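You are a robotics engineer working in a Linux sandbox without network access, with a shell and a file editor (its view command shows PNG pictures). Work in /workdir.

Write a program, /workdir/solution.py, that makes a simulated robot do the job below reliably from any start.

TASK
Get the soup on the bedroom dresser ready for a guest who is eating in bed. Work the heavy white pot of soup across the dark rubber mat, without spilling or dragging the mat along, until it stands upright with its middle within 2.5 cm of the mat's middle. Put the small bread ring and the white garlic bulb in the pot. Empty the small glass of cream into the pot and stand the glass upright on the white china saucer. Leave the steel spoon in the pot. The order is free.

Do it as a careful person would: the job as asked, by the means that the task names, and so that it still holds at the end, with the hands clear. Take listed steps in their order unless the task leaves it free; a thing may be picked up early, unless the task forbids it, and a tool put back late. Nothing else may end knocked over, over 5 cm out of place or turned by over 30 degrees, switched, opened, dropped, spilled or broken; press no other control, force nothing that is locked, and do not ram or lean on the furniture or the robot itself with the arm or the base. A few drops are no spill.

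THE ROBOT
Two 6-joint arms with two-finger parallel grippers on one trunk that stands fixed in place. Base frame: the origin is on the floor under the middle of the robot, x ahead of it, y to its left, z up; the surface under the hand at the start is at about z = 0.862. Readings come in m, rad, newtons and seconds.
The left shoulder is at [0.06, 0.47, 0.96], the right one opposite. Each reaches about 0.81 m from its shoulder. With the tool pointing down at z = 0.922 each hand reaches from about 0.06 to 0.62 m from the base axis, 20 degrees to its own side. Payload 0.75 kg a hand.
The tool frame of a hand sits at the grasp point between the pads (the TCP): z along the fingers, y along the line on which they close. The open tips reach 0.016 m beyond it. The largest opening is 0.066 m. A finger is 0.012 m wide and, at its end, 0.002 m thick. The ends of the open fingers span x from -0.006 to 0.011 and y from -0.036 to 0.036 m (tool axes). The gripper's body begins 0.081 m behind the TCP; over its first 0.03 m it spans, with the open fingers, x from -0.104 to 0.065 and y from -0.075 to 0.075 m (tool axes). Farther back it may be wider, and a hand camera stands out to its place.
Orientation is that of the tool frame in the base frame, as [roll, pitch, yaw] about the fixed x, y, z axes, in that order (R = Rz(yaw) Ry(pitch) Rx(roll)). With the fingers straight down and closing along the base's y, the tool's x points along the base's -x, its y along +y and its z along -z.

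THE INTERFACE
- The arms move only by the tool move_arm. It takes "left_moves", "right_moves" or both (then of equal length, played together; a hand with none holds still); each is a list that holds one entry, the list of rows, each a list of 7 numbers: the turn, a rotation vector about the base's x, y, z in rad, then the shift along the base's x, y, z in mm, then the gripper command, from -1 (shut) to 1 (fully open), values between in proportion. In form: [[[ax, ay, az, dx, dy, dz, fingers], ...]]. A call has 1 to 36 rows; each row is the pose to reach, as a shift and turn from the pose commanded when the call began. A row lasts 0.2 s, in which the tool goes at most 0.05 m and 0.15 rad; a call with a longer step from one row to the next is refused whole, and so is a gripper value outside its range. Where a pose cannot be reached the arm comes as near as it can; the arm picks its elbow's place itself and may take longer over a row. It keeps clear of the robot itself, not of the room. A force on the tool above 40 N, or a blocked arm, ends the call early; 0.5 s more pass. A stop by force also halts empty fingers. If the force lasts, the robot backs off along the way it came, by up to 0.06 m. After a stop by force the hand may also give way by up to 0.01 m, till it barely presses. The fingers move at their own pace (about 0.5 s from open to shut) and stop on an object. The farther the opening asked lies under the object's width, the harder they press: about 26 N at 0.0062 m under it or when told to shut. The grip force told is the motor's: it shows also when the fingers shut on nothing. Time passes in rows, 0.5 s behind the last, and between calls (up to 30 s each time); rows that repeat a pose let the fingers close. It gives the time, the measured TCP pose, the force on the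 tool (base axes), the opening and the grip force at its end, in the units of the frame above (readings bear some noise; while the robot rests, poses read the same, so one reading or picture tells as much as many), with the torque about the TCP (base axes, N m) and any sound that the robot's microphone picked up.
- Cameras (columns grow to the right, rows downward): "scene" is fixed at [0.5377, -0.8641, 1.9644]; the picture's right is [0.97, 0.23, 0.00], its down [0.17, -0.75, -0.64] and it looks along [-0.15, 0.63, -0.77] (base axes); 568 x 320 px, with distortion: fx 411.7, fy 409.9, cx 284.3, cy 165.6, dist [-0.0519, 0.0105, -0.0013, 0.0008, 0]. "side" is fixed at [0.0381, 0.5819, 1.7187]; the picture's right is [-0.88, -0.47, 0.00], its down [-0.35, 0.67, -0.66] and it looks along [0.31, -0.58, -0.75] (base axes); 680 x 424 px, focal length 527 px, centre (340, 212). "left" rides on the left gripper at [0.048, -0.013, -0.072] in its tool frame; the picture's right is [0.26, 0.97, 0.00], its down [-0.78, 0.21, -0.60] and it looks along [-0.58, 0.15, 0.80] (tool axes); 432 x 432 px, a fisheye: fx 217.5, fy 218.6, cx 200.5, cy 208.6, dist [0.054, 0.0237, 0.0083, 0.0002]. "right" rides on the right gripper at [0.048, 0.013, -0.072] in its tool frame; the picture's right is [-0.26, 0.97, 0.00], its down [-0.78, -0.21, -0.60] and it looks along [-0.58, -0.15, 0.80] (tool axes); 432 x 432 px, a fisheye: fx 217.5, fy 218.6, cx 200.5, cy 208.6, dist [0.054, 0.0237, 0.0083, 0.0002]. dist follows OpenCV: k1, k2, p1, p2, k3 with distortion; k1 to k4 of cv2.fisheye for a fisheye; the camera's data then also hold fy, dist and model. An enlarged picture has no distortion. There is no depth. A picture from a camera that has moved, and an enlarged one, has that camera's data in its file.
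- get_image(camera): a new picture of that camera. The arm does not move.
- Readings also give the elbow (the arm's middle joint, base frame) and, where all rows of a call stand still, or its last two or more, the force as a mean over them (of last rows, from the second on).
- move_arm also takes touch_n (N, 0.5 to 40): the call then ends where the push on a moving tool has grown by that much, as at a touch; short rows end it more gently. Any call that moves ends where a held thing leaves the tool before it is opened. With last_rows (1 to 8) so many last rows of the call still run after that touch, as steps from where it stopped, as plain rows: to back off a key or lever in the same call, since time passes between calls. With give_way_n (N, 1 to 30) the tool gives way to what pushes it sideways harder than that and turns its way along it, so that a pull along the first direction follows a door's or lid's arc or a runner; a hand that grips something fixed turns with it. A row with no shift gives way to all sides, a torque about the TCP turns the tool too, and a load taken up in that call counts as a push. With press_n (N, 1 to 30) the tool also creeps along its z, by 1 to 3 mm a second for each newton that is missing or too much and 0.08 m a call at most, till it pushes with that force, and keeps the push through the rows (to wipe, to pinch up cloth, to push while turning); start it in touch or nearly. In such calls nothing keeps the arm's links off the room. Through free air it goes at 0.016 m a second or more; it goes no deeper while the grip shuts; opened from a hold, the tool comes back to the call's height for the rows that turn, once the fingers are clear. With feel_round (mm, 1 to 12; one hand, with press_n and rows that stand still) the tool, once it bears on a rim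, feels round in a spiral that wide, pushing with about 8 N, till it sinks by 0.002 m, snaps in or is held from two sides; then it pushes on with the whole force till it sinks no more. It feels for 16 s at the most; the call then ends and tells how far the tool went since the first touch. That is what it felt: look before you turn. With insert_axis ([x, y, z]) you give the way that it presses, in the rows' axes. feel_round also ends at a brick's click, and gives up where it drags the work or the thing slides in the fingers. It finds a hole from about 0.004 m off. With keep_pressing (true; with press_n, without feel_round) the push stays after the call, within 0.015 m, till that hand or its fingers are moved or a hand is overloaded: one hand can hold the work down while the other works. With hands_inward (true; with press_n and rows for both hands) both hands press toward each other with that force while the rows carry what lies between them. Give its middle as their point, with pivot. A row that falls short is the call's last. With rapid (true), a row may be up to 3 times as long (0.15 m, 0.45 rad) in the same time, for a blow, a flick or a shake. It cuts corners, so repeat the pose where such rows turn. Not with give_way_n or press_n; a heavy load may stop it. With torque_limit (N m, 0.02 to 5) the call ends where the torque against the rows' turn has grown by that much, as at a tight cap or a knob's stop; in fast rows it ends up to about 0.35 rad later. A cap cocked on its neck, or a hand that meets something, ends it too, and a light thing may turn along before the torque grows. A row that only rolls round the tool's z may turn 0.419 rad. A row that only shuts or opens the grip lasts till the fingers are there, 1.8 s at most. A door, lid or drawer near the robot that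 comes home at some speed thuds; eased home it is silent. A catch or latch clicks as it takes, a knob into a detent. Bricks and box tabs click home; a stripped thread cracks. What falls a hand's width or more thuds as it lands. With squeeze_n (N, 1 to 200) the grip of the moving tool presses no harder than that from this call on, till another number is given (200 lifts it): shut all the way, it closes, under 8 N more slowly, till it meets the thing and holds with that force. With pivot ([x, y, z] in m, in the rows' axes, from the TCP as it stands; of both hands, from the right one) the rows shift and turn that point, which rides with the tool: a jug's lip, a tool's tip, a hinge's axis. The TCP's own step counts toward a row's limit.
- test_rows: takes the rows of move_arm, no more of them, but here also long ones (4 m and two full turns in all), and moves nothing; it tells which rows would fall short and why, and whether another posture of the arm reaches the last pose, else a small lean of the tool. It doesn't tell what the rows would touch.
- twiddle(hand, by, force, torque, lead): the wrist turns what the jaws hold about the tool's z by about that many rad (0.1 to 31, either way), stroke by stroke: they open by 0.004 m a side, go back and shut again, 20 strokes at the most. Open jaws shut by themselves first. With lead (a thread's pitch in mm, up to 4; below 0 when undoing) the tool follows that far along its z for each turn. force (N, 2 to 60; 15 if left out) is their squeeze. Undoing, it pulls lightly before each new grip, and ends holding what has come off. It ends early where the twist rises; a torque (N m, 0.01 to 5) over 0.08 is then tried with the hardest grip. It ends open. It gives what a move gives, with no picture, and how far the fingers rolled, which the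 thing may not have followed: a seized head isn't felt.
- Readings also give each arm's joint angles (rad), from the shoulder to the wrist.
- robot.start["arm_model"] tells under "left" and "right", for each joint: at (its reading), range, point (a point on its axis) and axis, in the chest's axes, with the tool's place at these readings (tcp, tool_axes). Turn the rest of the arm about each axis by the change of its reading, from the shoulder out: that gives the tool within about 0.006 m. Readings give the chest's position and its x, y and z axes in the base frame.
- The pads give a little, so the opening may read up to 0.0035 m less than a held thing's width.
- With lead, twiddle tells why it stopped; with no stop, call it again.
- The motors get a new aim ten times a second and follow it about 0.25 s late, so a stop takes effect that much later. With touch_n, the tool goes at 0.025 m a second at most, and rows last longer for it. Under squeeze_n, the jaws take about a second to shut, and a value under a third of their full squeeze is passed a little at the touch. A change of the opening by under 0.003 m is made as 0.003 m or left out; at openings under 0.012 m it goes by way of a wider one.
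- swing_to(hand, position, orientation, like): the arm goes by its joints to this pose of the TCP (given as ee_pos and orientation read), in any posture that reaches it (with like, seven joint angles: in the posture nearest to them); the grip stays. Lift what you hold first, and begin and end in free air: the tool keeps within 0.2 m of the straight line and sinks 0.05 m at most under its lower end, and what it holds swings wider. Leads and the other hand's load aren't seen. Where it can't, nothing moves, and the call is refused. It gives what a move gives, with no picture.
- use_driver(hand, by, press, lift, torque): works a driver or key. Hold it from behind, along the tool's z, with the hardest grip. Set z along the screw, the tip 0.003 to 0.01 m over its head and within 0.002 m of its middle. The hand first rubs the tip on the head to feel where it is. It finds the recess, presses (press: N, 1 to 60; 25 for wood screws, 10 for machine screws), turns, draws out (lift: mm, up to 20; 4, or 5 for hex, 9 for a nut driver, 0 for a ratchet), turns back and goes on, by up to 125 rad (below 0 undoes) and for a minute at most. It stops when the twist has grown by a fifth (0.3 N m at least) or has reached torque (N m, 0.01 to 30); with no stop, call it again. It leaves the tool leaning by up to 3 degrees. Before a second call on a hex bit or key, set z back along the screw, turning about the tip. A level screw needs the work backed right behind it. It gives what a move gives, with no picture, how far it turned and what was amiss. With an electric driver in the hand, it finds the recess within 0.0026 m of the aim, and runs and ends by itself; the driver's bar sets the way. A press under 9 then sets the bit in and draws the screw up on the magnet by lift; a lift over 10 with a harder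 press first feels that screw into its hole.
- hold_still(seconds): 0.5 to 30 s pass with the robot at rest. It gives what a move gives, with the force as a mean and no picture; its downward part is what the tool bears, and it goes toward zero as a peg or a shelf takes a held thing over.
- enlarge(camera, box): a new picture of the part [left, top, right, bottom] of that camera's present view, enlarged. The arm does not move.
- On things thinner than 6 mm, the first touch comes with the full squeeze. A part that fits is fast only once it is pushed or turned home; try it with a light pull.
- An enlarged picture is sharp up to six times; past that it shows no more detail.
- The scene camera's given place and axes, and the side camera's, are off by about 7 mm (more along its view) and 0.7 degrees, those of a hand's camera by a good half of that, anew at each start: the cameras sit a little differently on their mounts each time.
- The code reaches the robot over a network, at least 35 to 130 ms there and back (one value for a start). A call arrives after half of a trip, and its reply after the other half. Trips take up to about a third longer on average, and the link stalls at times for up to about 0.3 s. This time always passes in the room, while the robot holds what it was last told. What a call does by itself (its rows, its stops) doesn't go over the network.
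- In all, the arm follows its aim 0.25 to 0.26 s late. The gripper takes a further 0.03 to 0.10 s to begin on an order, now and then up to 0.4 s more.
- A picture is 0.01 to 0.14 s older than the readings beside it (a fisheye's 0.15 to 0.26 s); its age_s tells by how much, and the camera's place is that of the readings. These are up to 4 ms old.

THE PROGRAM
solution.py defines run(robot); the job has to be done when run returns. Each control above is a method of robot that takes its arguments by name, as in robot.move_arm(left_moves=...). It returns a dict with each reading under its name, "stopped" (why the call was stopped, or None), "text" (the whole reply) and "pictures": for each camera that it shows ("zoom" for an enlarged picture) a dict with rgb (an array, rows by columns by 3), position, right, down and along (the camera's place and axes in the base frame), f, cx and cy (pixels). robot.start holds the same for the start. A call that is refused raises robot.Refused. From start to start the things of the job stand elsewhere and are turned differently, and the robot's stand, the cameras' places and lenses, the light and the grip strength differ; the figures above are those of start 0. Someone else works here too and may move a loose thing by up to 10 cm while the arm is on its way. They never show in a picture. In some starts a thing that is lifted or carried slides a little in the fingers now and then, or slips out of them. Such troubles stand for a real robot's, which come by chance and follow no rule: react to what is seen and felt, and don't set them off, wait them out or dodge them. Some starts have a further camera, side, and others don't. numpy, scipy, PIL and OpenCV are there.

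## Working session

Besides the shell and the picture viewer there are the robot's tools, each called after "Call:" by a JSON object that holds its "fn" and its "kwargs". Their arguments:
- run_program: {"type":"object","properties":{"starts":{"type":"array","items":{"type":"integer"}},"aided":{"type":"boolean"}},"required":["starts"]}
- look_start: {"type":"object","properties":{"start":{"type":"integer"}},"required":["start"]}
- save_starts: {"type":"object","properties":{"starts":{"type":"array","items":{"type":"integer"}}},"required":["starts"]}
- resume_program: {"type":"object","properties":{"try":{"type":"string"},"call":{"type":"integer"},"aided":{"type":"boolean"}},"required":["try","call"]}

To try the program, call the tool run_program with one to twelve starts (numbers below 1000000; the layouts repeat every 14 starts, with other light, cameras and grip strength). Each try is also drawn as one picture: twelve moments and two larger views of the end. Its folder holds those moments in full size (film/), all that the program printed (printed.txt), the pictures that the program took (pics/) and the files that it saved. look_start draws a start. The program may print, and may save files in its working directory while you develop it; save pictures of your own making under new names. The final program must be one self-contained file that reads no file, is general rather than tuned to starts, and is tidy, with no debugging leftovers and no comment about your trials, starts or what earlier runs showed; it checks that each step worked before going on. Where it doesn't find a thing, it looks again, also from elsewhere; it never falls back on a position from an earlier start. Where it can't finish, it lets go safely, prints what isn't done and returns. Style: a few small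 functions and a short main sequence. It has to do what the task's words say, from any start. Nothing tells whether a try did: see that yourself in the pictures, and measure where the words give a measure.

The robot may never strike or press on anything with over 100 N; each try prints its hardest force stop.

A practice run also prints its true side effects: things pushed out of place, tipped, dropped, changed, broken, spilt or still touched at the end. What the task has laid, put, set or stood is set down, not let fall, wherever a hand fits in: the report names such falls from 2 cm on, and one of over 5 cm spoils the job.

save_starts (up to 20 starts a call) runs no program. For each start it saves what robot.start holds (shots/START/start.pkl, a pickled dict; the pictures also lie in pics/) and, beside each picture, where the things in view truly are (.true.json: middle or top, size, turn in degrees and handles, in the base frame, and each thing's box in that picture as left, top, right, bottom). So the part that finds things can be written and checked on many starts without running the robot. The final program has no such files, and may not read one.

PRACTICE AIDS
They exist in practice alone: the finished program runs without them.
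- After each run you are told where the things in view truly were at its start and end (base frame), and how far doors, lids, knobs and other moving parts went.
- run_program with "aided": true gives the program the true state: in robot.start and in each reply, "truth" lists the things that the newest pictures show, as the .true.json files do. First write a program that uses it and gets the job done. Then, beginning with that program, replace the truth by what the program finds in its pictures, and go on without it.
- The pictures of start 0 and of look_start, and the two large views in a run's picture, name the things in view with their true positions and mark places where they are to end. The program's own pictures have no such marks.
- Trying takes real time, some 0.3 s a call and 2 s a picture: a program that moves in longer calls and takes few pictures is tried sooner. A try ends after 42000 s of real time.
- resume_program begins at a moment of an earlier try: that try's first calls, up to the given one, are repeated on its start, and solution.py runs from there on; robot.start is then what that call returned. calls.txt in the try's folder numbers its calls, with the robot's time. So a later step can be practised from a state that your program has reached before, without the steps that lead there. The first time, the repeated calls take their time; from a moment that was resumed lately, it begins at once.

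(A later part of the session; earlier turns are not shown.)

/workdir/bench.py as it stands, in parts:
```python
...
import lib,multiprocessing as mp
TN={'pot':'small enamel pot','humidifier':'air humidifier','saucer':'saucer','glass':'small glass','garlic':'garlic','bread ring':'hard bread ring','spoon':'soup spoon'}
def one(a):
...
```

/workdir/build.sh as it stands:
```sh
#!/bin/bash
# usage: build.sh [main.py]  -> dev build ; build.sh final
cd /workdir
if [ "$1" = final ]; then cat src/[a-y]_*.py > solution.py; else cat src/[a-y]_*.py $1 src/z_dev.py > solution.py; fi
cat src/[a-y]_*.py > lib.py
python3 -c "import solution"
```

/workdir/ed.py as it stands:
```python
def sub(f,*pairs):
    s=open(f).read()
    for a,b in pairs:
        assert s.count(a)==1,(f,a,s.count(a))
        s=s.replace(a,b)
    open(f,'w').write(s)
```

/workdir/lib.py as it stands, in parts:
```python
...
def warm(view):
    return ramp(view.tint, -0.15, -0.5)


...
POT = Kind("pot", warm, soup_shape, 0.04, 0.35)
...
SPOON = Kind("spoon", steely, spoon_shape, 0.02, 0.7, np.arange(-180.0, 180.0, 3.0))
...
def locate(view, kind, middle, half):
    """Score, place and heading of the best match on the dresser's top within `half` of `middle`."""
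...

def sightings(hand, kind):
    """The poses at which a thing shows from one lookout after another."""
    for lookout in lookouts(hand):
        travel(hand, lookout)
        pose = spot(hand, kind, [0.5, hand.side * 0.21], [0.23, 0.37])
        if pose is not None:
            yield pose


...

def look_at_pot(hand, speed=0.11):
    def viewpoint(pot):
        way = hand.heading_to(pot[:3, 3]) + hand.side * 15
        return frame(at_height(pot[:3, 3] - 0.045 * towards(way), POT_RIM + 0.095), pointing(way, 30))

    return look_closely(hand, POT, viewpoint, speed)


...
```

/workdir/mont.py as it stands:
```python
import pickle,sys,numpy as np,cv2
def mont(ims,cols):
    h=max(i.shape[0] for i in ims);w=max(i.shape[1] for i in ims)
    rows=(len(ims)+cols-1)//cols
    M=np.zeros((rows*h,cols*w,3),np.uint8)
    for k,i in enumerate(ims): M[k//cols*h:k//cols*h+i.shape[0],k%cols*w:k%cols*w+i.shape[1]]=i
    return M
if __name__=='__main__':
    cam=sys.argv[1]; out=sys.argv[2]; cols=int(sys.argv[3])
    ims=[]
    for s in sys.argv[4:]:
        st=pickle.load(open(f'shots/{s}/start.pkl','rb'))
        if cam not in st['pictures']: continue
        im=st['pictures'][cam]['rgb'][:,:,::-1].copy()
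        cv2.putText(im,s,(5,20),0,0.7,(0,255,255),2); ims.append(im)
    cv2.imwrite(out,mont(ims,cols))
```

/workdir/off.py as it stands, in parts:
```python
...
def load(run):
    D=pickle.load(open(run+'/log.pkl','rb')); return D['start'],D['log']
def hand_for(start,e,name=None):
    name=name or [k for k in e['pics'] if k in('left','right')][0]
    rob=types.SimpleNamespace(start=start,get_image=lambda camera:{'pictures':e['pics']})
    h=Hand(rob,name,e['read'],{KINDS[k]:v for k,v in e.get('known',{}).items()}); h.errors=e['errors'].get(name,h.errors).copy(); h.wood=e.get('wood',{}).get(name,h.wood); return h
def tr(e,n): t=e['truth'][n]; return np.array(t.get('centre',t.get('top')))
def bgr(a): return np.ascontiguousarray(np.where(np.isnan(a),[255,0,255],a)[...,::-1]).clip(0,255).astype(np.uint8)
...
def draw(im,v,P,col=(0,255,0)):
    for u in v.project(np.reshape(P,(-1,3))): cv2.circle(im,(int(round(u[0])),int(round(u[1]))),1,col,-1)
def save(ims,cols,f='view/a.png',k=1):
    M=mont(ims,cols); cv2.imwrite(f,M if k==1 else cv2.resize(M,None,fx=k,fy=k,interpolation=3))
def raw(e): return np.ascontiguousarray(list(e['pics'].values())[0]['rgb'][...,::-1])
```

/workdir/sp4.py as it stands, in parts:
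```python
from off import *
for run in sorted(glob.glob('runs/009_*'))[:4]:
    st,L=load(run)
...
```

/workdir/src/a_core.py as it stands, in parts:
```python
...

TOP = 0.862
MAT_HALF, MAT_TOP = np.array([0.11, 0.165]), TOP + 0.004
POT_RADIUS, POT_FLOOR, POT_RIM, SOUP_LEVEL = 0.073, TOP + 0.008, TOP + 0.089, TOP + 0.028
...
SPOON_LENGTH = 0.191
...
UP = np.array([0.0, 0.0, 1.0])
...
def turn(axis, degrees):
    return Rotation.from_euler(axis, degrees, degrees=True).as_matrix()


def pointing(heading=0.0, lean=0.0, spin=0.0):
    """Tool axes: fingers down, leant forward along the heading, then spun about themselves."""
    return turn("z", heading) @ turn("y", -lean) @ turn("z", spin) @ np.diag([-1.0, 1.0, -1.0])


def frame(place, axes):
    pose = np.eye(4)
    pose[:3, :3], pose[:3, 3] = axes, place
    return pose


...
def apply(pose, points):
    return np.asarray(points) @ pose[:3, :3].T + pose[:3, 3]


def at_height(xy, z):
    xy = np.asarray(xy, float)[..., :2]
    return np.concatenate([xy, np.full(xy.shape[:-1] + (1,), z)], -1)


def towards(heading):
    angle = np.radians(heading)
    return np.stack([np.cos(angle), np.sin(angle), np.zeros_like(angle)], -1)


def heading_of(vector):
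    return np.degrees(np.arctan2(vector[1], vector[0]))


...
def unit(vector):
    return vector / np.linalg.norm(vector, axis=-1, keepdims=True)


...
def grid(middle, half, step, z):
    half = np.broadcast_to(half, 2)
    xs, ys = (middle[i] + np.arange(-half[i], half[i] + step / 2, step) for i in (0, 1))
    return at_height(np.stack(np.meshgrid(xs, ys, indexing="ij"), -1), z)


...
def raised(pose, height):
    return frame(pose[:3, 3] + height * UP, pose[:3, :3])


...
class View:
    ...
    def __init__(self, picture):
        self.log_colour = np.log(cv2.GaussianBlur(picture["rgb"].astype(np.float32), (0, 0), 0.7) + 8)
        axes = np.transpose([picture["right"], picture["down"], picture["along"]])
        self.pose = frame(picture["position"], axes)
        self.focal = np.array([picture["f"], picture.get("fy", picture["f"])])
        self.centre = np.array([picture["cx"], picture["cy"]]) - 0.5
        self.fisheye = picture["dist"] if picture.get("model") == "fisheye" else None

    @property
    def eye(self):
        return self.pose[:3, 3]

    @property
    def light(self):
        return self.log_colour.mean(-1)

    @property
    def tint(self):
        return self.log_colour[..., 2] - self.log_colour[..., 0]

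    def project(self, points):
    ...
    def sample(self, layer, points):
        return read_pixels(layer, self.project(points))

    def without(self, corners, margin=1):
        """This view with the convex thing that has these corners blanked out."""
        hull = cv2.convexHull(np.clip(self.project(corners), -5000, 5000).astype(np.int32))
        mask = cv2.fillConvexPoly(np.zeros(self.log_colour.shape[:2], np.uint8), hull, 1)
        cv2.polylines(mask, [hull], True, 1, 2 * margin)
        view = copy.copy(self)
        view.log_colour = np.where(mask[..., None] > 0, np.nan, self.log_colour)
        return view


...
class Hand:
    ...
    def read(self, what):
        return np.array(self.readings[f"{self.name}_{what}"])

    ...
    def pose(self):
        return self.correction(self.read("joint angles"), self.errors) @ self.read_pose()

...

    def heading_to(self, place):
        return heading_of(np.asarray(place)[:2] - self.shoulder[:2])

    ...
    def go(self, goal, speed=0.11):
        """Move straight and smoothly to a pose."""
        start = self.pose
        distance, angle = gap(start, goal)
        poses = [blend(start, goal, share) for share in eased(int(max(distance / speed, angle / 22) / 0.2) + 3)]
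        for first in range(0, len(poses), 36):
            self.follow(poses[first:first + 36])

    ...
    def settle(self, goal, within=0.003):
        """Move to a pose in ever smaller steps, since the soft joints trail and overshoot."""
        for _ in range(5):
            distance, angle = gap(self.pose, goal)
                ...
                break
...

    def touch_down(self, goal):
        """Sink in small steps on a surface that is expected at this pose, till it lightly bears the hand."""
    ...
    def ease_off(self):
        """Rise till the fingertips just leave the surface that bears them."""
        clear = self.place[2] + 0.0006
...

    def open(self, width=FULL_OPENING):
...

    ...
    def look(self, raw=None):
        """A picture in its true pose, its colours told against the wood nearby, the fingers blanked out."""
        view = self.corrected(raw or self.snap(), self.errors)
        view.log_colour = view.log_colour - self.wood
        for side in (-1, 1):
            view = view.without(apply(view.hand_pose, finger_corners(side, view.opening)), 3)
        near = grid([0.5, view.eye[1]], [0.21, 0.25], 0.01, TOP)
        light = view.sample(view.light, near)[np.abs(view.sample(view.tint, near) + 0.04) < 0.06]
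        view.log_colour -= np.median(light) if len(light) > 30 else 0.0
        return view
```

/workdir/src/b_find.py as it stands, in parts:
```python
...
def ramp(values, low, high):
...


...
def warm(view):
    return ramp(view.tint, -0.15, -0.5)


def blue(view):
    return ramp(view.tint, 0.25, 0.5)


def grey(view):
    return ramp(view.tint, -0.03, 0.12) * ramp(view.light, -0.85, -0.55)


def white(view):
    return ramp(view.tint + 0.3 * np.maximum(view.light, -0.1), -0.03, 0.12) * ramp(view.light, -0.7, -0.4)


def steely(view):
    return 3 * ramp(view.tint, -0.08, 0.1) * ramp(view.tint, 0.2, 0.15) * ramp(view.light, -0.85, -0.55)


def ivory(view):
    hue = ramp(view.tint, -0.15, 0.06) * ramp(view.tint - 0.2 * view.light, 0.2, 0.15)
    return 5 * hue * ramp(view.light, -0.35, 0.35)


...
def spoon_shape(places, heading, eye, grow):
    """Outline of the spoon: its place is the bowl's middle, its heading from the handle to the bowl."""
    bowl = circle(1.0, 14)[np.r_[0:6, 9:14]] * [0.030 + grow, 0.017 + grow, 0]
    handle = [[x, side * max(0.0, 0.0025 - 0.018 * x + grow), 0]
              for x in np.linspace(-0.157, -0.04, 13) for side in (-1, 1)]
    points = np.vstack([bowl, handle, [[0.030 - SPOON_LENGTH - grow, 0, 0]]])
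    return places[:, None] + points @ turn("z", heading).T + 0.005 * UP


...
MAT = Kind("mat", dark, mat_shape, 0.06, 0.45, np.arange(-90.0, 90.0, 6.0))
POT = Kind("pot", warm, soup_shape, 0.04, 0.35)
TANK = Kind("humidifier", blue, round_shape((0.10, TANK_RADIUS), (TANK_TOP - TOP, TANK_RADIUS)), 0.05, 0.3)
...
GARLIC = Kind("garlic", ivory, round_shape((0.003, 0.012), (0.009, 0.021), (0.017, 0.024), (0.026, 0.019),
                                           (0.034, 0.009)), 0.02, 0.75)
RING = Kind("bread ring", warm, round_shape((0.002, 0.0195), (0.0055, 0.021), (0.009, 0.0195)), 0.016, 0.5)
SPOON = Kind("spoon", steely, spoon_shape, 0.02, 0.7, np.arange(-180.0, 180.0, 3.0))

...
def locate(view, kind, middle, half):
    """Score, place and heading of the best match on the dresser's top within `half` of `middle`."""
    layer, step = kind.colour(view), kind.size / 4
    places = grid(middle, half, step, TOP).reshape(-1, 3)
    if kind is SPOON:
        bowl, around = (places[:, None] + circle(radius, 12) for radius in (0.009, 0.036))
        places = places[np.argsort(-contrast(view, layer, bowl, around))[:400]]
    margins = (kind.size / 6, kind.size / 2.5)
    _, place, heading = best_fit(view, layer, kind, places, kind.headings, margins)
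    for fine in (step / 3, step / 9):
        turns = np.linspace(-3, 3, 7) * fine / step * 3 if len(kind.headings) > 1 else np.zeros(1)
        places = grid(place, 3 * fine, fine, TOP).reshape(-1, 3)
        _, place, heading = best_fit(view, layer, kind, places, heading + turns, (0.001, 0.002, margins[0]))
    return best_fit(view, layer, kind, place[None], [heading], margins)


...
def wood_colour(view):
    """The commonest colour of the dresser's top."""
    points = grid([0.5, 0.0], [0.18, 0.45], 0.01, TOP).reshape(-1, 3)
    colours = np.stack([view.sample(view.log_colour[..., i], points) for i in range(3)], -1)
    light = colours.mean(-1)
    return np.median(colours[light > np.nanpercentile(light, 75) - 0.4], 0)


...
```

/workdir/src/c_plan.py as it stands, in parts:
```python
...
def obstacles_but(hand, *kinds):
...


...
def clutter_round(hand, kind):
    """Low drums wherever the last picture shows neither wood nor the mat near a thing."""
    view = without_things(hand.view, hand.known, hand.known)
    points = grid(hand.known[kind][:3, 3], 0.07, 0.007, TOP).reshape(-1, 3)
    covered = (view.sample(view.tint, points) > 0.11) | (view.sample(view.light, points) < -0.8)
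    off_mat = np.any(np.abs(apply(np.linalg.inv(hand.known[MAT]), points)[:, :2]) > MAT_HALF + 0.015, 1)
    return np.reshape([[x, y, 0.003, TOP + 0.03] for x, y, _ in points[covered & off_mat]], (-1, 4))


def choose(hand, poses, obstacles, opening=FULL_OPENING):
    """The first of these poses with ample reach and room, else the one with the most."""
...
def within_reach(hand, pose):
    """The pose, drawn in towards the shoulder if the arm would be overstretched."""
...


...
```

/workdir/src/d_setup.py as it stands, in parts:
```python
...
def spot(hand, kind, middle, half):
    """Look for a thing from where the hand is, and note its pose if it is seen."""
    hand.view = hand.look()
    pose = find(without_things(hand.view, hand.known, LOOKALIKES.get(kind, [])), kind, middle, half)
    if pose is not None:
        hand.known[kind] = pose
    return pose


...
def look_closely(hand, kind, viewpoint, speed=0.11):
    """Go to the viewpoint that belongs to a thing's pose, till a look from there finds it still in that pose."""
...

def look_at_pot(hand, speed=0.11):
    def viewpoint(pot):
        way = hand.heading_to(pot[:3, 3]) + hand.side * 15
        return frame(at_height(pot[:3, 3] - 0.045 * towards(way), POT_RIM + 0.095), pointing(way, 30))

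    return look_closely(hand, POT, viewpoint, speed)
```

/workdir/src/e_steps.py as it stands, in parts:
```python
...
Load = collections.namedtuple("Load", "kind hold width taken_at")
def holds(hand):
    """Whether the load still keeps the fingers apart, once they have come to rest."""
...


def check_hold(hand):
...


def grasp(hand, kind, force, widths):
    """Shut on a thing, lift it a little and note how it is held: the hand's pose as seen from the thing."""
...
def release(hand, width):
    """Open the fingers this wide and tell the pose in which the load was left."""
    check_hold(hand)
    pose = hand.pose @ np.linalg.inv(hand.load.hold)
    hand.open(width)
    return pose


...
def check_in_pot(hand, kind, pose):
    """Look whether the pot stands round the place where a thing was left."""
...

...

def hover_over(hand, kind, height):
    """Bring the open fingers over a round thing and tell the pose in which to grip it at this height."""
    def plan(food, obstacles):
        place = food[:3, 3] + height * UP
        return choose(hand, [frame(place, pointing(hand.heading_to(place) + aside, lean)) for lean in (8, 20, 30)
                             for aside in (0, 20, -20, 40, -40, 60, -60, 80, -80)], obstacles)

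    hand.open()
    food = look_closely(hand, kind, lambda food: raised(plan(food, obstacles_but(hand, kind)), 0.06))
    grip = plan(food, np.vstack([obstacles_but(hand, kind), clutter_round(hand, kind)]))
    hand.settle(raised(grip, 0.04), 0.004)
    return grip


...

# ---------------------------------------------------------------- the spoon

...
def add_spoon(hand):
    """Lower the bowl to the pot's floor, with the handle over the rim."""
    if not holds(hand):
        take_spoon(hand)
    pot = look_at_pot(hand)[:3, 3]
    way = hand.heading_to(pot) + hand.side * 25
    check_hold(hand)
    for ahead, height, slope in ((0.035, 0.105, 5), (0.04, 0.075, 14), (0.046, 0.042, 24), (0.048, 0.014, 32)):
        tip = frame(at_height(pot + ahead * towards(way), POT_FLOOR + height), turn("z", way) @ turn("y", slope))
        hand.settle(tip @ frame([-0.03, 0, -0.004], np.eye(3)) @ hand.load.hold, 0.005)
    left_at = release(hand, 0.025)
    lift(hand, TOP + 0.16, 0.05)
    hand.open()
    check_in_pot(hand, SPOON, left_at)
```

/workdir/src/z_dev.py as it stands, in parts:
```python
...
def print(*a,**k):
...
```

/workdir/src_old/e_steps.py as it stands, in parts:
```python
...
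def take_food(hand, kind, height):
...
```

```bash
cd /workdir && python3 - <<'E'
from ed import sub
sub('src/a_core.py',('''        light = view.sample(view.light, near)[np.abs(view.sample(view.tint, near) + 0.04) < 0.06]
        view.log_colour -= np.median(light) if len(light) > 30 else 0.0
''','''        wood = near[np.abs(view.sample(view.tint, near) + 0.04) < 0.08]
        if len(wood) > 100:
            view.log_colour -= np.median(view.colours(wood), 0)
'''),('''    def without(self''','''    def colours(self, points):
        return np.stack([self.sample(self.log_colour[..., i], points) for i in range(3)], -1)

    def without(self'''))
sub('src/b_find.py',('ramp(view.tint, -0.15, -0.5)','ramp(view.tint, -0.12, -0.4)'),('ramp(view.tint, 0.25, 0.5)','ramp(view.tint, 0.27, 0.52)'),
('return ramp(view.tint, -0.03, 0.12) *','return ramp(view.tint, 0.0, 0.15) *'),('-0.1), -0.03, 0.12)','-0.1), 0.0, 0.15)'),
('3 * ramp(view.tint, -0.08, 0.1) * ramp(view.tint, 0.2, 0.15)','3.5 * ramp(view.tint, -0.06, 0.14) * ramp(view.tint, 0.22, 0.17)'),
('ramp(view.tint, -0.15, 0.06) * ramp(view.tint - 0.2 * view.light, 0.2, 0.15)','ramp(view.tint, -0.12, 0.09) * ramp(view.tint - 0.2 * view.light, 0.22, 0.17)'),
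('ramp(view.light, -0.35, 0.35)','ramp(view.light, -0.25, 0.45)'),
('np.linspace(-0.157, -0.04, 13)','-np.geomspace(0.04, 0.155, 12)'),
('''    points = grid([0.5, 0.0], [0.18, 0.45], 0.01, TOP).reshape(-1, 3)
    colours = np.stack([view.sample(view.log_colour[..., i], points) for i in range(3)], -1)
''','''    colours = view.colours(grid([0.5, 0.0], [0.18, 0.45], 0.01, TOP))
'''),
('''        bowl, around = (places''','''        places = places[places[:, 0] > FRONT_EDGE + 0.04]
        bowl, around = (places'''),
('spoon_shape, 0.02, 0.7,','spoon_shape, 0.02, 0.62,'),('soup_shape, 0.04, 0.35','soup_shape, 0.04, 0.25'))
sub('src/a_core.py',('TOP = 0.862\n','TOP, FRONT_EDGE = 0.862, 0.265\n'),('''indexing="ij"), -1), z)''','''indexing="ij"), -1), z).reshape(-1, 3)'''))
import glob
for f in glob.glob('src/[b-e]*.py'):
    s=open(f).read(); open(f,'w').write(s.replace(').reshape(-1, 3)',')'))
E
./build.sh p0.py; time python3 bench.py 008,009,010 garlic spoon 'bread ring' glass saucer pot humidifier 2>&1 | cut -c1-170 | grep -v '^   low.*[.][89][0-9]*), (.*), (.*), (.*), ('
```

```text
garlic lookout 91 unseen 5 true [0.01 0.89 0.92 0.96 1.  ] false [0.47 0.7  0.81] err mean [ 2.5 -1.4] sd [5.2 4.7]
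   low [('009_start5', 79, 0.01), ('008_start4', 83, 0.78), ('009_start5', 81, 0.82), ('008_start8', 77, 0.84), ('009_start9', 87, 0.86)]
   false [('010_start21', 140, 0.81, 0.36, -0.09), ('010_start16', 149, 0.79, 0.37, -0.1), ('008_start8', 81, 0.79, 0.65, -0.11), ('009_start5', 83, 0.78, 0.66, -0.13)]
garlic close 20 unseen 0 true [0.87 0.9  0.91 0.97 1.  ] false [0.39 0.53 0.59] err mean [ 3.8 -1.5] sd [6.4 3.4]
   false [('010_start26', 188, 0.59, 0.36, -0.25), ('009_start12', 246, 0.56, 0.36, -0.25), ('010_start16', 196, 0.52, 0.36, -0.3), ('010_start21', 84, 0.5, 0.35, -0.29)]
spoon lookout 94 unseen 2 true [0.04 0.85 0.91 0.93 1.  ] false [0.61 0.71 0.8 ] err mean [ 6.2 -1.6] sd [7.8 6.2]
   low [('009_start6', 81, 0.04), ('009_start9', 81, 0.15), ('008_start1', 76, 0.81), ('008_start4', 132, 0.83), ('008_start8', 79, 0.83)]
   false [('009_start6', 87, 0.8, 0.63, -0.35), ('010_start16', 149, 0.79, 0.41, -0.15), ('009_start6', 85, 0.79, 0.63, -0.35), ('009_start12', 82, 0.76, 0.44, -0.26)]
spoon close 48 unseen 0 true [0.67 0.8  0.85 0.91 1.  ] false [0.44 0.49 0.59] err mean [ 8.6 -2.2] sd [6.8 4.8]
   low [('010_start25', 94, 0.67), ('010_start25', 86, 0.67), ('010_start25', 97, 0.69), ('010_start26', 90, 0.76), ('010_start27', 92, 0.79)]
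   false [('008_start8', 227, 0.59, 0.57, -0.41), ('008_start1', 105, 0.59, 0.73, -0.04), ('010_start21', 234, 0.57, 0.55, -0.29), ('010_start21', 232, 0.53, 0.57, -0.3)]
bread ring lookout 93 unseen 15 true [0.77 0.85 0.87 0.89 0.98] false [-0.5   0.    0.42] err mean [ 4.8 -1.1] sd [4.5 3.5]
   low [('009_start5', 81, 0.77), ('009_start5', 137, 0.79), ('009_start5', 79, 0.81), ('009_start5', 138, 0.83), ('009_start12', 136, 0.83)]
   false [('010_start27', 149, 0.42, 0.44, -0.05), ('010_start24', 143, 0.4, 0.44, -0.05), ('010_start21', 140, 0.39, 0.41, -0.1), ('010_start26', 139, 0.38, 0.43, -0.06)
bread ring close 36 unseen 2 true [0.84 0.89 0.93 0.98 1.  ] false [-0.5  -0.46  0.03] err mean [ 4.2 -1.1] sd [5.6 4.5]
   false [('008_start4', 150, 0.03, 0.4, -0.32), ('010_start24', 179, 0.01, 0.36, -0.26), ('009_start12', 142, -0.45, 0.33, -0.29), ('010_start25', 80, -0.45, 0.44, -0.3)
glass lookout 30 unseen 0 true [0.8  0.83 0.85 0.87 0.96] false [0.42 0.45 0.51] err mean [ 5.1 -1.9] sd [3.3 4. ]
   false [('009_start2', 34, 0.51, 0.37, 0.01), ('009_start5', 34, 0.5, 0.38, 0.0), ('009_start6', 34, 0.46, 0.37, 0.0), ('009_start12', 34, 0.45, 0.36, 0.0)]
glass close 21 unseen 0 true [0.69 0.71 0.79 0.84 0.93] false [0.2  0.34 0.35] err mean [ 4.6 -1. ] sd [4.8 3.3]
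   low [('009_start2', 40, 0.69), ('010_start21', 41, 0.71), ('010_start16', 41, 0.71), ('009_start5', 41, 0.78), ('008_start8', 39, 0.78)]
   false [('009_start2', 40, 0.35, 0.25, 0.13), ('010_start21', 36, 0.35, 0.24, 0.18), ('008_start8', 39, 0.34, 0.37, 0.21), ('010_start16', 36, 0.34, 0.24, 0.18)]
saucer lookout 30 unseen 0 true [0.65 0.65 0.67 0.71 0.79] false [0.19 0.39 0.39] err mean [ 4.3 -2. ] sd [6.4 6.6]
   low [('008_start1', 32, 0.65), ('008_start1', 35, 0.65), ('008_start8', 34, 0.65), ('008_start8', 32, 0.66), ('008_start1', 33, 0.66)]
   false [('009_start3', 34, 0.39, 0.42, 0.03), ('009_start9', 34, 0.39, 0.41, 0.03), ('009_start2', 34, 0.39, 0.41, -0.02), ('008_start1', 32, 0.39, 0.41, 0.03)]
saucer close 27 unseen 0 true [0.52 0.62 0.65 0.7  0.86] false [-0.    0.18  0.39] err mean [9.7 0.3] sd [5.8 5.2]
   low [('008_start8', 65, 0.52), ('010_start16', 65, 0.6), ('009_start12', 63, 0.62), ('010_start25', 63, 0.62), ('009_start3', 63, 0.62)]
   false [('008_start8', 65, 0.39, 0.76, 0.23), ('009_start12', 63, 0.27, 0.67, 0.25), ('010_start27', 66, 0.2, 0.6, 0.22), ('010_start16', 35, 0.17, 0.35, 0.11)]
pot close 158 unseen 0 true [0.39 0.66 0.81 0.86 0.99] false [0.   0.   0.44] err mean [8.2 2.2] sd [5.1 4.4]
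   low [('010_start24', 287, 0.39), ('010_start21', 250, 0.39), ('010_start16', 241, 0.44), ('009_start6', 306, 0.48), ('008_start8', 240, 0.48)]
   false [('008_start1', 159, 0.44, 0.54, 0.02), ('009_start5', 158, 0.4, 0.53, -0.05), ('008_start4', 175, 0.34, 0.53, 0.03), ('009_start5', 34, 0.01, 0.31, 0.09)]
humidifier close 15 unseen 3 true [0.49 0.5  0.5  0.53 0.69] false [-1.   -0.4   0.02] err mean [ 1.3 -0.9] sd [5.2 3.5]
   low [('010_start27', 32, 0.49), ('009_start5', 32, 0.5), ('009_start9', 32, 0.5), ('009_start6', 32, 0.5), ('010_start25', 32, 0.53)]
   false [('008_start8', 32, 0.02, 0.4, 0.24), ('008_start1', 32, 0.0, 0.55, 0.27), ('008_start4', 32, -1.0, 0.37, 0.27), ('009_start12', 32, -1.0, 0.37, 0.27)]
real	2m19.198s
user	4m27.317s
sys	0m5.935s
```

```bash
cd /workdir && python3 - <<'E'
from off import *
ims=[]
for run in sorted(glob.glob('runs/009_*')+glob.glob('runs/010_*')):
    if 'start25' in run: continue
    st,L=load(run); out=run[5:]
    for e in L:
        if 'look_at_pot' in e['who'] and 'right' in e['pics'] and 'sightings' not in e['who']:
            h=hand_for(st,e); v=h.look(); p=tr(e,'small enamel pot'); s,q,_=locate(v,POT,p,.11)
            if 'spoon' in e['who'] or 'garlic' in e['who'] or '|' not in out: out+=' | %s %.2f %s'%(e['who'].split('>')[0][-4:],s,((q-p)[:2]*1e3).round().astype(int))
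            if s<.5 and len(ims)<4: im=raw(e).copy(); P=POT.shape(q[None],0,v.eye,0)[0]; draw(im,v,P[np.isfinite(P[:,0])]); ims+=[im[:216,80:320],bgr(np.repeat(warm(v)[...,None]*255,3,-1))[:216,80:320]]
    print(out)
save(ims,4)
E
```

```text
009_start12 | ring 0.82 [8 4] | rlic 0.84 [9 3] | rlic 0.81 [9 4] | poon 0.53 [ 7 -7] | poon 0.80 [8 6]
009_start2 | rlic 0.79 [11  7] | rlic 0.89 [9 4] | poon 0.63 [7 3] | poon 0.82 [8 6]
009_start3 | rlic 0.86 [ 9 -2] | rlic 0.86 [9 0] | rlic 0.84 [11  0] | poon 0.52 [8 1] | poon 0.79 [10  2]
009_start5 | ring 0.84 [11  1] | rlic 0.83 [12  1] | rlic 0.80 [13  1] | poon 0.48 [11  2] | poon 0.82 [17 -3]
009_start6 | ring 0.85 [9 3] | rlic 0.87 [9 3] | rlic 0.81 [10  6] | poon 0.48 [8 6] | poon 0.83 [10  4]
009_start9 | ring 0.86 [6 0] | rlic 0.91 [ 8 -4] | rlic 0.80 [7 2] | poon 0.65 [ 0 -6] | poon 0.81 [7 2]
010_start16 | ring 0.84 [9 3] | rlic 0.87 [10  1] | rlic 0.84 [11  2] | poon 0.44 [ 8 -9] | poon 0.75 [11  3]
010_start21 | ring 0.82 [2 3] | rlic 0.86 [2 3] | rlic 0.81 [4 0] | poon 0.33 [-62  28] | poon 0.49 [-6  9] | poon 0.72 [6 2]
010_start24 | ring 0.91 [13  8] | poon 0.39 [7 4] | poon 0.79 [18  3]
010_start26 | ring 0.82 [6 6] | rlic 0.86 [6 6] | rlic 0.85 [4 4] | poon 0.52 [-2 11] | poon 0.71 [7 6]
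010_start27 | ring 0.81 [16  8] | rlic 0.92 [14  6] | rlic 0.79 [16  8] | poon 0.52 [19  3] | poon 0.78 [17  8]
```

View /workdir/view/a.png

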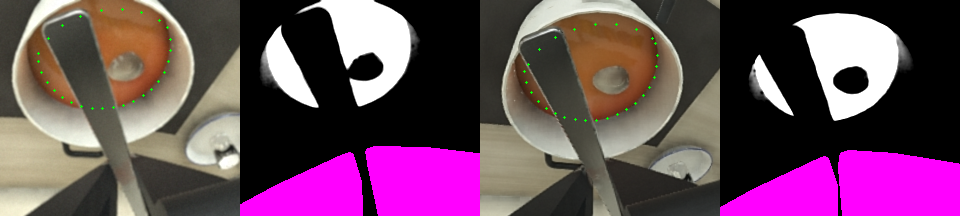

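```bash
cd /workdir && python3 - <<'E'
from ed import sub
sub('src/d_setup.py',('''    hand.view = hand.look()
''','''    hand.view = hand.look()
    if hand.load is not None and hand.load.kind is SPOON:
        box = list(itertools.product((0.025 - SPOON_LENGTH, 0.03), (-0.008, 0.008), (0.0, 0.01)))
        hand.view = hand.view.without(apply(hand.load_pose, box))
'''))
sub('src/a_core.py',('''    def heading_to(self''','''    @property
    def load_pose(self):
        return self.pose @ np.linalg.inv(self.load.hold)

    def heading_to(self'''))
sub('src/e_steps.py',('pose = hand.pose @ np.linalg.inv(hand.load.hold)','pose = hand.load_pose'))
E
./build.sh p0.py; python3 - <<'E'
from off import *
ims=[]
for run in sorted(glob.glob('runs/009_*')+glob.glob('runs/010_*')):
    if 'start25' in run: continue
    D=pickle.load(open(run+'/log.pkl','rb')); st,L=D['start'],D['log']; out=run[5:]
    m=[m for m in D['moves'] if 'take_spoon' in m['who'] and 'shut' in m['who']][-1]
    e=[e for e in L if e['n']<m['n'] and 'loc' in e][-1]; h=hand_for(st,e); place=e['loc'][0][3][1]; h.readings=m['read']; pose=h.pose
    across=unit(at_height(pose[:3,1],0)); thing=frame(place+across*(across@(pose[:3,3]-place)),turn('z',heading_of(across)-90))
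    es=[e for e in L if e['n']>m['n'] and 'look_at_pot' in e['who'] and 'sightings' not in e['who']]
    for e in es:
        h=hand_for(st,e); p=tr(e,'small enamel pot')
        if e is not es[-1]: h.load=Load(SPOON,np.linalg.inv(thing)@pose,0,0)
        spot(h,POT,p,.11); v=h.view; s,q,_=locate(v,POT,p,.11); out+=' | %.2f %s'%(s,((q-p)[:2]*1e3).round().astype(int))
        if e is es[0]: im=raw(e).copy(); im[np.isnan(v.light)]=im[np.isnan(v.light)]//2+[100,0,100]; P=POT.shape(q[None],0,v.eye,0)[0]; draw(im,v,P[np.isfinite(P[:,0])]); ims+=[im[:180,80:300]]
    print(out)
save(ims,6)
E
```

```text
009_start12 | -0.02 [3 7] | 0.80 [8 6]
009_start2 | -0.37 [-14 -38] | 0.82 [8 6]
009_start3 | 0.25 [-63  43] | 0.79 [10  2]
009_start5 | 0.08 [-13  54] | 0.82 [17 -3]
009_start6 | -0.04 [ 0 10] | 0.83 [10  4]
009_start9 | 0.22 [-20 -39] | 0.81 [7 2]
010_start16 | -0.34 [ 3 20] | 0.75 [11  3]
010_start21 | -0.41 [-70  47] | -0.08 [-7 10] | 0.72 [6 2]
010_start24 | -0.19 [ 4 20] | 0.79 [18  3]
010_start26 | -0.22 [-3 17] | 0.71 [7 6]
010_start27 | -0.07 [ 7 13] | 0.78 [17  8]
```

View /workdir/view/a.png

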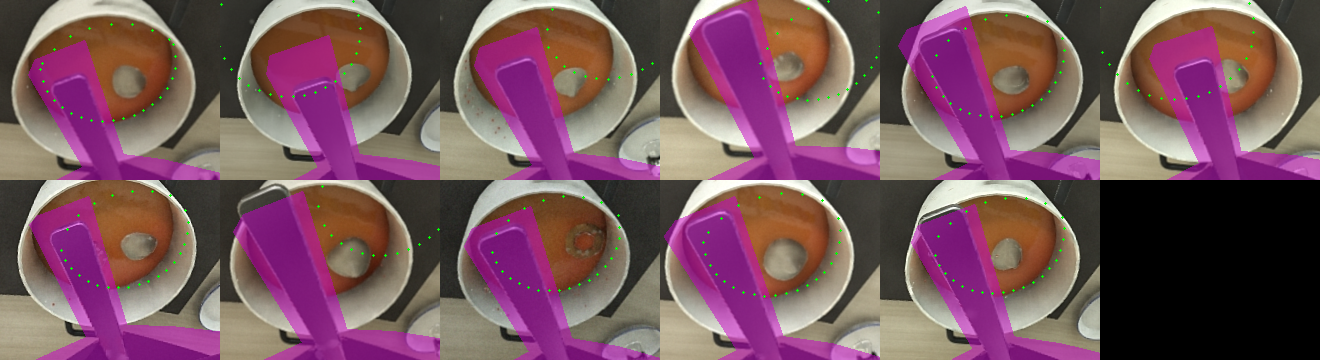

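```bash
cd /workdir && python3 - <<'E'
from ed import sub
sub('src/d_setup.py',('''    if hand.load is not None and hand.load.kind is SPOON:
        box = list(itertools.product((0.025 - SPOON_LENGTH, 0.03), (-0.008, 0.008), (0.0, 0.01)))
        hand.view = hand.view.without(apply(hand.load_pose, box))
''',''),
('''def look_at_pot(hand, speed=0.11):
    def viewpoint(pot):
        way = hand.heading_to(pot[:3, 3]) + hand.side * 15
        return frame(at_height(pot[:3, 3] - 0.045 * towards(way), POT_RIM + 0.095), pointing(way, 30))
''','''def look_at_pot(hand, speed=0.11, aside=0.0):
    """Look down into the pot; from aside if what the hand holds would hide it."""
    def viewpoint(pot):
        way = hand.heading_to(pot[:3, 3]) + hand.side * 15
        place = pot[:3, 3] + turn("z", way) @ [-0.045, hand.side * aside, 0]
        return frame(at_height(place, POT_RIM + 0.095), pointing(way, 30))
'''))
sub('src/a_core.py',('''    @property
    def load_pose(self):
        return self.pose @ np.linalg.inv(self.load.hold)

''',''))
sub('src/b_find.py',('soup_shape, 0.04, 0.25','soup_shape, 0.04, 0.38'))
sub('src/c_plan.py',('> 0.11) |','> 0.13) |'))
s=open('src/e_steps.py').read()
a=s.index('def hover_over'); b=s.index('# ---------------------------------------------------------------- the spoon')
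sub('src/e_steps.py',('pose = hand.load_pose','pose = hand.pose @ np.linalg.inv(hand.load.hold)'),
('    pot = look_at_pot(hand)[:3, 3]\n    way = hand.heading_to(pot) + hand.side * 25','    pot = look_at_pot(hand, aside=0.06)[:3, 3]\n    way = hand.heading_to(pot) + hand.side * 25'),
('''    view = hand.view
    soup = points[view.sample(warm(view), points) > 0.9]
    return np.median(view.sample(view.log_colour[..., 1] - view.log_colour[..., 0], soup)) > -0.66
''','''    soup = points[hand.view.sample(warm(hand.view), points) > 0.9]
    red, green, _ = np.median(hand.view.colours(soup), 0)
    return red - green < 0.65
'''),
(s[a:b],'''def take_food(hand, kind):
    """Grip a round thing as deep as can be, with the fingertips just off the dresser."""
    def plan(food, obstacles):
        place = food[:3, 3] + 0.003 * UP
        return choose(hand, [frame(place, pointing(hand.heading_to(place) + aside, lean)) for lean in (8, 20, 30)
                             for aside in (0, 20, -20, 40, -40, 60, -60, 80, -80)], obstacles)

    hand.open()
    food = look_closely(hand, kind, lambda food: raised(plan(food, obstacles_but(hand, kind)), 0.07))
    grip = plan(food, np.vstack([obstacles_but(hand, kind), clutter_round(hand, kind)]))
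    hand.settle(raised(grip, 0.05), 0.006)
    hand.touch_down(grip)
    hand.ease_off()
    grasp(hand, kind, 200, (0.025, 0.056))


def lay_in_pot(hand, aside, ahead, z, lean):
    kind, pot = hand.load.kind, look_at_pot(hand)[:3, 3]
    way = hand.heading_to(pot) + aside
    goal = frame(at_height(pot + ahead * towards(way), z), pointing(way, lean))
    way_in = [within_reach(hand, goal @ frame([0, 0, -back], np.eye(3))) for back in (0.09, 0.045, 0.0)]
    check_hold(hand)
    for pose in way_in:
        hand.settle(pose, 0.005)
    left_at = release(hand, hand.read("opening") + 0.01)
    for pose in way_in[-2::-1]:
        hand.go(pose, 0.06)
    check_in_pot(hand, kind, left_at)


def add_ring(hand):
    if not holds(hand):
        take_food(hand, RING)
    lay_in_pot(hand, 0, -0.002, SOUP_LEVEL + 0.005, 10)


def add_garlic(hand):
    if not holds(hand):
        take_food(hand, GARLIC)
    lay_in_pot(hand, 35, 0.025, POT_FLOOR + 0.02, 16)


'''))
E
./build.sh p0.py
```

```text
(no output)
```

Call:
{"fn": "run_program", "kwargs": {"starts": [24,25,3,18], "aided": true}}

```text
start 24: the program ran to its end; ended at 589 s after 430 calls; force stops 0; side effects: sushka broken; picture: runs/011_start24/film.png
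truly, at the start (base frame, m): small enamel pot middle [0.42, 0.03, 0.908], turned 0.0 degrees; bar mat middle [0.42, -0.05, 0.864], turned -90.0 degrees; hard bread ring middle [0.31, -0.275, 0.867], turned 87.0 degrees; small pot top [0.42, 0.03, 0.87], turned 0.0 degrees; garlic middle [0.368, -0.403, 0.882], turned -133.0 degrees; small glass middle [0.358, 0.214, 0.89], turned -33.0 degrees; saucer top [0.587, 0.202, 0.866], turned 179.0 degrees; soup spoon middle [0.591, -0.067, 0.866], turned -90.0 degrees; humidifier dial middle [0.375, 0.42, 0.906], turned to 0.0 degrees (shut 0.0, open 90.0); air humidifier middle [0.494, 0.4, 1.009], turned -90.0 degrees; lid middle [0.6, 0.55, 1.055], turned -90.0 degrees; desk fan vanes middle [0.531, -0.71, 1.082], turned to 0.0 degrees (shut 0.0, open 180.0); phone charging pad middle [0.528, -0.5, 0.867], turned -90.0 degrees; bottle of soft water middle [0.6, 0.55, 0.961], turned -90.0 degrees; battery charger middle [0.525, -0.3, 0.877], turned -90.0 degrees; desk fan middle [0.582, -0.71, 1.026], turned -90.0 degrees
truly, at the end (base frame, m): small enamel pot middle [0.414, -0.046, 0.908], turned 0.0 degrees; bar mat middle [0.417, -0.047, 0.864], turned -90.0 degrees; hard bread ring middle [12.35, -176.85, -59.995], turned -133.0 degrees; small pot top [0.414, -0.046, 0.87], turned 0.0 degrees; garlic middle [0.419, -0.001, 0.89], turned -79.0 degrees; small glass middle [0.59, 0.205, 0.894], turned 2.0 degrees; saucer top [0.587, 0.202, 0.866], turned 179.0 degrees; soup spoon middle [0.394, -0.055, 0.919], turned -70.0 degrees; humidifier dial middle [0.375, 0.42, 0.906], turned to 0.0 degrees (shut 0.0, open 90.0); air humidifier middle [0.494, 0.4, 1.009], turned -90.0 degrees; battery charger middle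 [0.525, -0.3, 0.877], turned -90.0 degrees; radio tuning knob middle [0.599, -0.339, 1.445], turned to 0.0 degrees (shut 0.0, open 270.0); radio volume knob middle [0.599, -0.299, 1.445], turned to 0.0 degrees (shut 0.0, open 270.0)
truly, parts that move: humidifier dial turns from 0 (shut) to 90 (open) degrees: 0 at the start, 0 to 0 on the way, 0 at the end; desk fan vanes turns from 0 (shut) to 180 (open) degrees: 0 at the start, 0 to 0 on the way, 0 at the end; radio volume knob turns from 0 (shut) to 270 (open) degrees: 0 at the start, 0 to 0 on the way, 0 at the end; battery charger left spring contact slides from 0 (shut) to 4 (open) mm: -0 at the start, -0 to -0 on the way, -0 at the end; battery charger middle spring contact slides from 0 (shut) to 4 (open) mm: -0 at the start, -0 to -0 on the way, -0 at the end; battery charger right spring contact slides from 0 (shut) to 4 (open) mm: -0 at the start, -0 to -0 on the way, -0 at the end; radio tuning knob turns from 0 (shut) to 270 (open) degrees: 0 at the start, 0 to 0 on the way, 0 at the end; left dresser top drawer slides from 0 (shut) to 300 (open) mm: 0 at the start, 0 to 0 on the way, 0 at the end
lay_spoon_aside: the right hand was stopped in row 9 (right hand): the held thing left the tool; the commanded pose is now the measured one
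lay_spoon_aside: the spoon is not in the fingers
add_ring: the bread ring is not in the fingers
add_ring: the right hand was stopped in row 6 (right hand): the held thing left the tool; the commanded pose is now the measured one
add_ring: the bread ring is not in the fingers
add_ring: the bread ring is not in the fingers
Not done: add ring
add_garlic: the garlic is not in the fingers

start 25: the program ran to its end; ended at 448 s after 317 calls; force stops 1, the hardest at 167 N; side effects: sushka broken; picture: runs/011_start25/film.png
truly, at the start (base frame, m): small enamel pot middle [0.42, 0.03, 0.908], turned 0.0 degrees; bar mat middle [0.42, -0.05, 0.864], turned -90.0 degrees; hard bread ring middle [0.406, -0.312, 0.867], turned -25.0 degrees; small pot top [0.42, 0.03, 0.87], turned 0.0 degrees; garlic middle [0.402, -0.408, 0.882], turned 171.0 degrees; small glass middle [0.354, 0.254, 0.89], turned 137.0 degrees; saucer top [0.546, 0.191, 0.866], turned 87.0 degrees; soup spoon middle [0.591, -0.067, 0.866], turned -90.0 degrees; humidifier dial middle [0.375, 0.42, 0.906], turned to 0.0 degrees (shut 0.0, open 90.0); air humidifier middle [0.494, 0.4, 1.009], turned -90.0 degrees; lid middle [0.6, 0.55, 1.055], turned -90.0 degrees; desk fan vanes middle [0.531, -0.71, 1.082], turned to 0.0 degrees (shut 0.0, open 180.0); phone charging pad middle [0.528, -0.5, 0.867], turned -90.0 degrees; bottle of soft water middle [0.6, 0.55, 0.961], turned -90.0 degrees; battery charger middle [0.525, -0.3, 0.877], turned -90.0 degrees; battery charger right spring contact middle [0.566, -0.319, 0.888], slid to -0.0 (shut 0.0, open 0.004)
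truly, at the end (base frame, m): small enamel pot middle [0.418, -0.048, 0.908], turned 0.0 degrees; bar mat middle [0.42, -0.049, 0.864], turned -90.0 degrees; hard bread ring middle [12.35, -176.85, -59.995], turned -25.0 degrees; small pot top [0.418, -0.048, 0.87], turned 0.0 degrees; garlic middle [0.423, -0.007, 0.89], turned -112.0 degrees; small glass middle [0.55, 0.189, 0.894], turned 136.0 degrees; saucer top [0.546, 0.191, 0.866], turned 87.0 degrees; soup spoon middle [0.405, -0.053, 0.916], turned -71.0 degrees; humidifier dial middle [0.375, 0.42, 0.906], turned to 0.0 degrees (shut 0.0, open 90.0); air humidifier middle [0.494, 0.4, 1.009], turned -90.0 degrees; battery charger middle [0.525, -0.3, 0.877], turned -90.0 degrees; lid middle [0.6, 0.55, 1.055], turned -90.0 degrees; battery charger right spring contact middle [0.566, -0.319, 0.888], slid to -0.0 (shut 0.0, open 0.004); battery charger middle spring contact middle [0.566, -0.3, 0.888], slid to -0.0 (shut 0.0, open 0.004); battery charger left spring contact middle [0.566, -0.281, 0.888], slid to -0.0 (shut 0.0, open 0.004)
truly, parts that move: humidifier dial turns from 0 (shut) to 90 (open) degrees: 0 at the start, 0 to 0 on the way, 0 at the end; desk fan vanes turns from 0 (shut) to 180 (open) degrees: 0 at the start, 0 to 0 on the way, 0 at the end; battery charger right spring contact slides from 0 (shut) to 4 (open) mm: -0 at the start, -0 to -0 on the way, -0 at the end; battery charger left spring contact slides from 0 (shut) to 4 (open) mm: -0 at the start, -0 to -0 on the way, -0 at the end; battery charger middle spring contact slides from 0 (shut) to 4 (open) mm: -0 at the start, -0 to -0 on the way, -0 at the end; left dresser top drawer slides from 0 (shut) to 300 (open) mm: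 0 at the start, 0 to 0 on the way, 0 at the end; right dresser top drawer slides from 0 (shut) to 300 (open) mm: 0 at the start, 0 to 0 on the way, 0 at the end
lay_spoon_aside: the spoon is not in the fingers
add_ring: the right hand was stopped in row 1 (right hand): the force on the tool passed its limit at 167 N (the readings are from after the stop); the commanded pose is now the measured one

start 3: the program ran to its end; ended at 458 s after 334 calls; force stops 0; side effects: sushka broken; picture: runs/011_start3/film.png
truly, at the start (base frame, m): small enamel pot middle [0.42, 0.03, 0.908], turned 0.0 degrees; bar mat middle [0.42, -0.05, 0.864], turned -90.0 degrees; hard bread ring middle [0.316, -0.332, 0.867], turned -124.0 degrees; small pot top [0.42, 0.03, 0.87], turned 0.0 degrees; garlic middle [0.42, -0.29, 0.882], turned 112.0 degrees; small glass middle [0.314, 0.153, 0.89], turned 12.0 degrees; saucer top [0.508, 0.194, 0.866], turned 95.0 degrees; soup spoon middle [0.591, -0.067, 0.866], turned -90.0 degrees; humidifier dial middle [0.375, 0.42, 0.906], turned to 0.0 degrees (shut 0.0, open 90.0); air humidifier middle [0.494, 0.4, 1.009], turned -90.0 degrees; lid middle [0.6, 0.55, 1.055], turned -90.0 degrees; desk fan vanes middle [0.531, -0.71, 1.082], turned to 0.0 degrees (shut 0.0, open 180.0); phone charging pad middle [0.528, -0.5, 0.867], turned -90.0 degrees; bottle of soft water middle [0.6, 0.55, 0.961], turned -90.0 degrees; battery charger middle [0.525, -0.3, 0.877], turned -90.0 degrees; desk fan speed dial middle [0.515, -0.71, 0.909], turned to 0.0 degrees (shut 0.0, open 120.0)
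truly, at the end (base frame, m): small enamel pot middle [0.414, -0.05, 0.908], turned 2.0 degrees; bar mat middle [0.42, -0.051, 0.864], turned -90.0 degrees; hard bread ring middle [12.35, -176.85, -59.995], turned 159.0 degrees; small pot top [0.414, -0.05, 0.87], turned 2.0 degrees; garlic middle [0.418, -0.004, 0.89], turned 165.0 degrees; small glass middle [0.504, 0.2, 0.894], turned 53.0 degrees; saucer top [0.508, 0.194, 0.866], turned 95.0 degrees; soup spoon middle [0.401, -0.056, 0.916], turned -70.0 degrees; humidifier dial middle [0.375, 0.42, 0.906], turned to 0.0 degrees (shut 0.0, open 90.0); air humidifier middle [0.494, 0.4, 1.009], turned -90.0 degrees; battery charger middle [0.525, -0.3, 0.877], turned -90.0 degrees; lid middle [0.6, 0.55, 1.055], turned -90.0 degrees; radio tuning knob middle [0.599, -0.339, 1.445], turned to 0.0 degrees (shut 0.0, open 270.0); radio volume knob middle [0.599, -0.299, 1.445], turned to 0.0 degrees (shut 0.0, open 270.0)
truly, parts that move: humidifier dial turns from 0 (shut) to 90 (open) degrees: 0 at the start, 0 to 0 on the way, 0 at the end; desk fan vanes turns from 0 (shut) to 180 (open) degrees: 0 at the start, 0 to 0 on the way, 0 at the end; desk fan speed dial turns from 0 (shut) to 120 (open) degrees: 0 at the start, 0 to 0 on the way, 0 at the end; radio volume knob turns from 0 (shut) to 270 (open) degrees: 0 at the start, 0 to 0 on the way, 0 at the end; battery charger left spring contact slides from 0 (shut) to 4 (open) mm: -0 at the start, -0 to -0 on the way, -0 at the end; battery charger middle spring contact slides from 0 (shut) to 4 (open) mm: -0 at the start, -0 to -0 on the way, -0 at the end; battery charger right spring contact slides from 0 (shut) to 4 (open) mm: -0 at the start, -0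 to -0 on the way, -0 at the end; right dresser top drawer slides from 0 (shut) to 300 (open) mm: 0 at the start, 0 to 0 on the way, 0 at the end
add_ring: the bread ring is not in the fingers
add_ring: the bread ring is not in the fingers
add_ring: the bread ring is not in the fingers
add_ring: the bread ring is not in the fingers
Not done: add ring

start 18: the program ran to its end; ended at 493 s after 364 calls; force stops 0; side effects: sushka broken; picture: runs/011_start18/film.png
truly, at the start (base frame, m): small enamel pot middle [0.42, 0.03, 0.908], turned 0.0 degrees; bar mat middle [0.42, -0.05, 0.864], turned -90.0 degrees; hard bread ring middle [0.367, -0.314, 0.867], turned 31.0 degrees; small pot top [0.42, 0.03, 0.87], turned 0.0 degrees; garlic middle [0.437, -0.278, 0.882], turned -90.0 degrees; small glass middle [0.379, 0.204, 0.89], turned -139.0 degrees; saucer top [0.638, 0.18, 0.866], turned -92.0 degrees; soup spoon middle [0.591, -0.067, 0.866], turned -90.0 degrees; humidifier dial middle [0.375, 0.42, 0.906], turned to 0.0 degrees (shut 0.0, open 90.0); air humidifier middle [0.494, 0.4, 1.009], turned -90.0 degrees; lid middle [0.6, 0.55, 1.055], turned -90.0 degrees; desk fan vanes middle [0.531, -0.71, 1.082], turned to 0.0 degrees (shut 0.0, open 180.0); phone charging pad middle [0.528, -0.5, 0.867], turned -90.0 degrees; bottle of soft water middle [0.6, 0.55, 0.961], turned -90.0 degrees; battery charger middle [0.525, -0.3, 0.877], turned -90.0 degrees; desk fan middle [0.582, -0.71, 1.026], turned -90.0 degrees
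truly, at the end (base frame, m): small enamel pot middle [0.418, -0.046, 0.908], turned -1.0 degrees; bar mat middle [0.421, -0.047, 0.864], turned -90.0 degrees; hard bread ring middle [12.35, -176.85, -59.995], turned 31.0 degrees; small pot top [0.418, -0.046, 0.87], turned -1.0 degrees; garlic middle [0.426, -0.002, 0.89], turned 14.0 degrees; small glass middle [0.637, 0.187, 0.894], turned -120.0 degrees; saucer top [0.638, 0.18, 0.866], turned -92.0 degrees; soup spoon middle [0.405, -0.051, 0.916], turned -72.0 degrees; humidifier dial middle [0.375, 0.42, 0.906], turned to 0.0 degrees (shut 0.0, open 90.0); air humidifier middle [0.494, 0.4, 1.009], turned -90.0 degrees; lid middle [0.6, 0.55, 1.055], turned -90.0 degrees; battery charger middle [0.531, -0.3, 0.877], turned -91.0 degrees; radio tuning knob middle [0.599, -0.339, 1.445], turned to 0.0 degrees (shut 0.0, open 270.0); battery charger right spring contact middle [0.571, -0.32, 0.888], slid to -0.0 (shut 0.0, open 0.004); radio volume knob middle [0.599, -0.299, 1.445], turned to 0.0 degrees (shut 0.0, open 270.0); phone charging pad middle [0.528, -0.5, 0.867], turned -90.0 degrees
truly, parts that move: humidifier dial turns from 0 (shut) to 90 (open) degrees: 0 at the start, 0 to 0 on the way, 0 at the end; desk fan vanes turns from 0 (shut) to 180 (open) degrees: 0 at the start, 0 to 0 on the way, 0 at the end; battery charger left spring contact slides from 0 (shut) to 4 (open) mm: -0 at the start, -0 to -0 on the way, -0 at the end; battery charger right spring contact slides from 0 (shut) to 4 (open) mm: -0 at the start, -0 to -0 on the way, -0 at the end; battery charger middle spring contact slides from 0 (shut) to 4 (open) mm: -0 at the start, -0 to -0 on the way, -0 at the end; left dresser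 top drawer slides from 0 (shut) to 300 (open) mm: 0 at the start, 0 to 0 on the way, 0 at the end; radio volume knob turns from 0 (shut) to 270 (open) degrees: 0 at the start, 0 to 0 on the way, 0 at the end; right dresser top drawer slides from 0 (shut) to 300 (open) mm: 0 at the start, 0 to 0 on the way, 0 at the end
add_ring: the bread ring is not in the fingers
add_ring: the bread ring is not in the fingers
add_ring: the bread ring is not in the fingers
add_ring: the bread ring is not in the fingers
Not done: add ring
add_garlic: the garlic is not in the fingers
```

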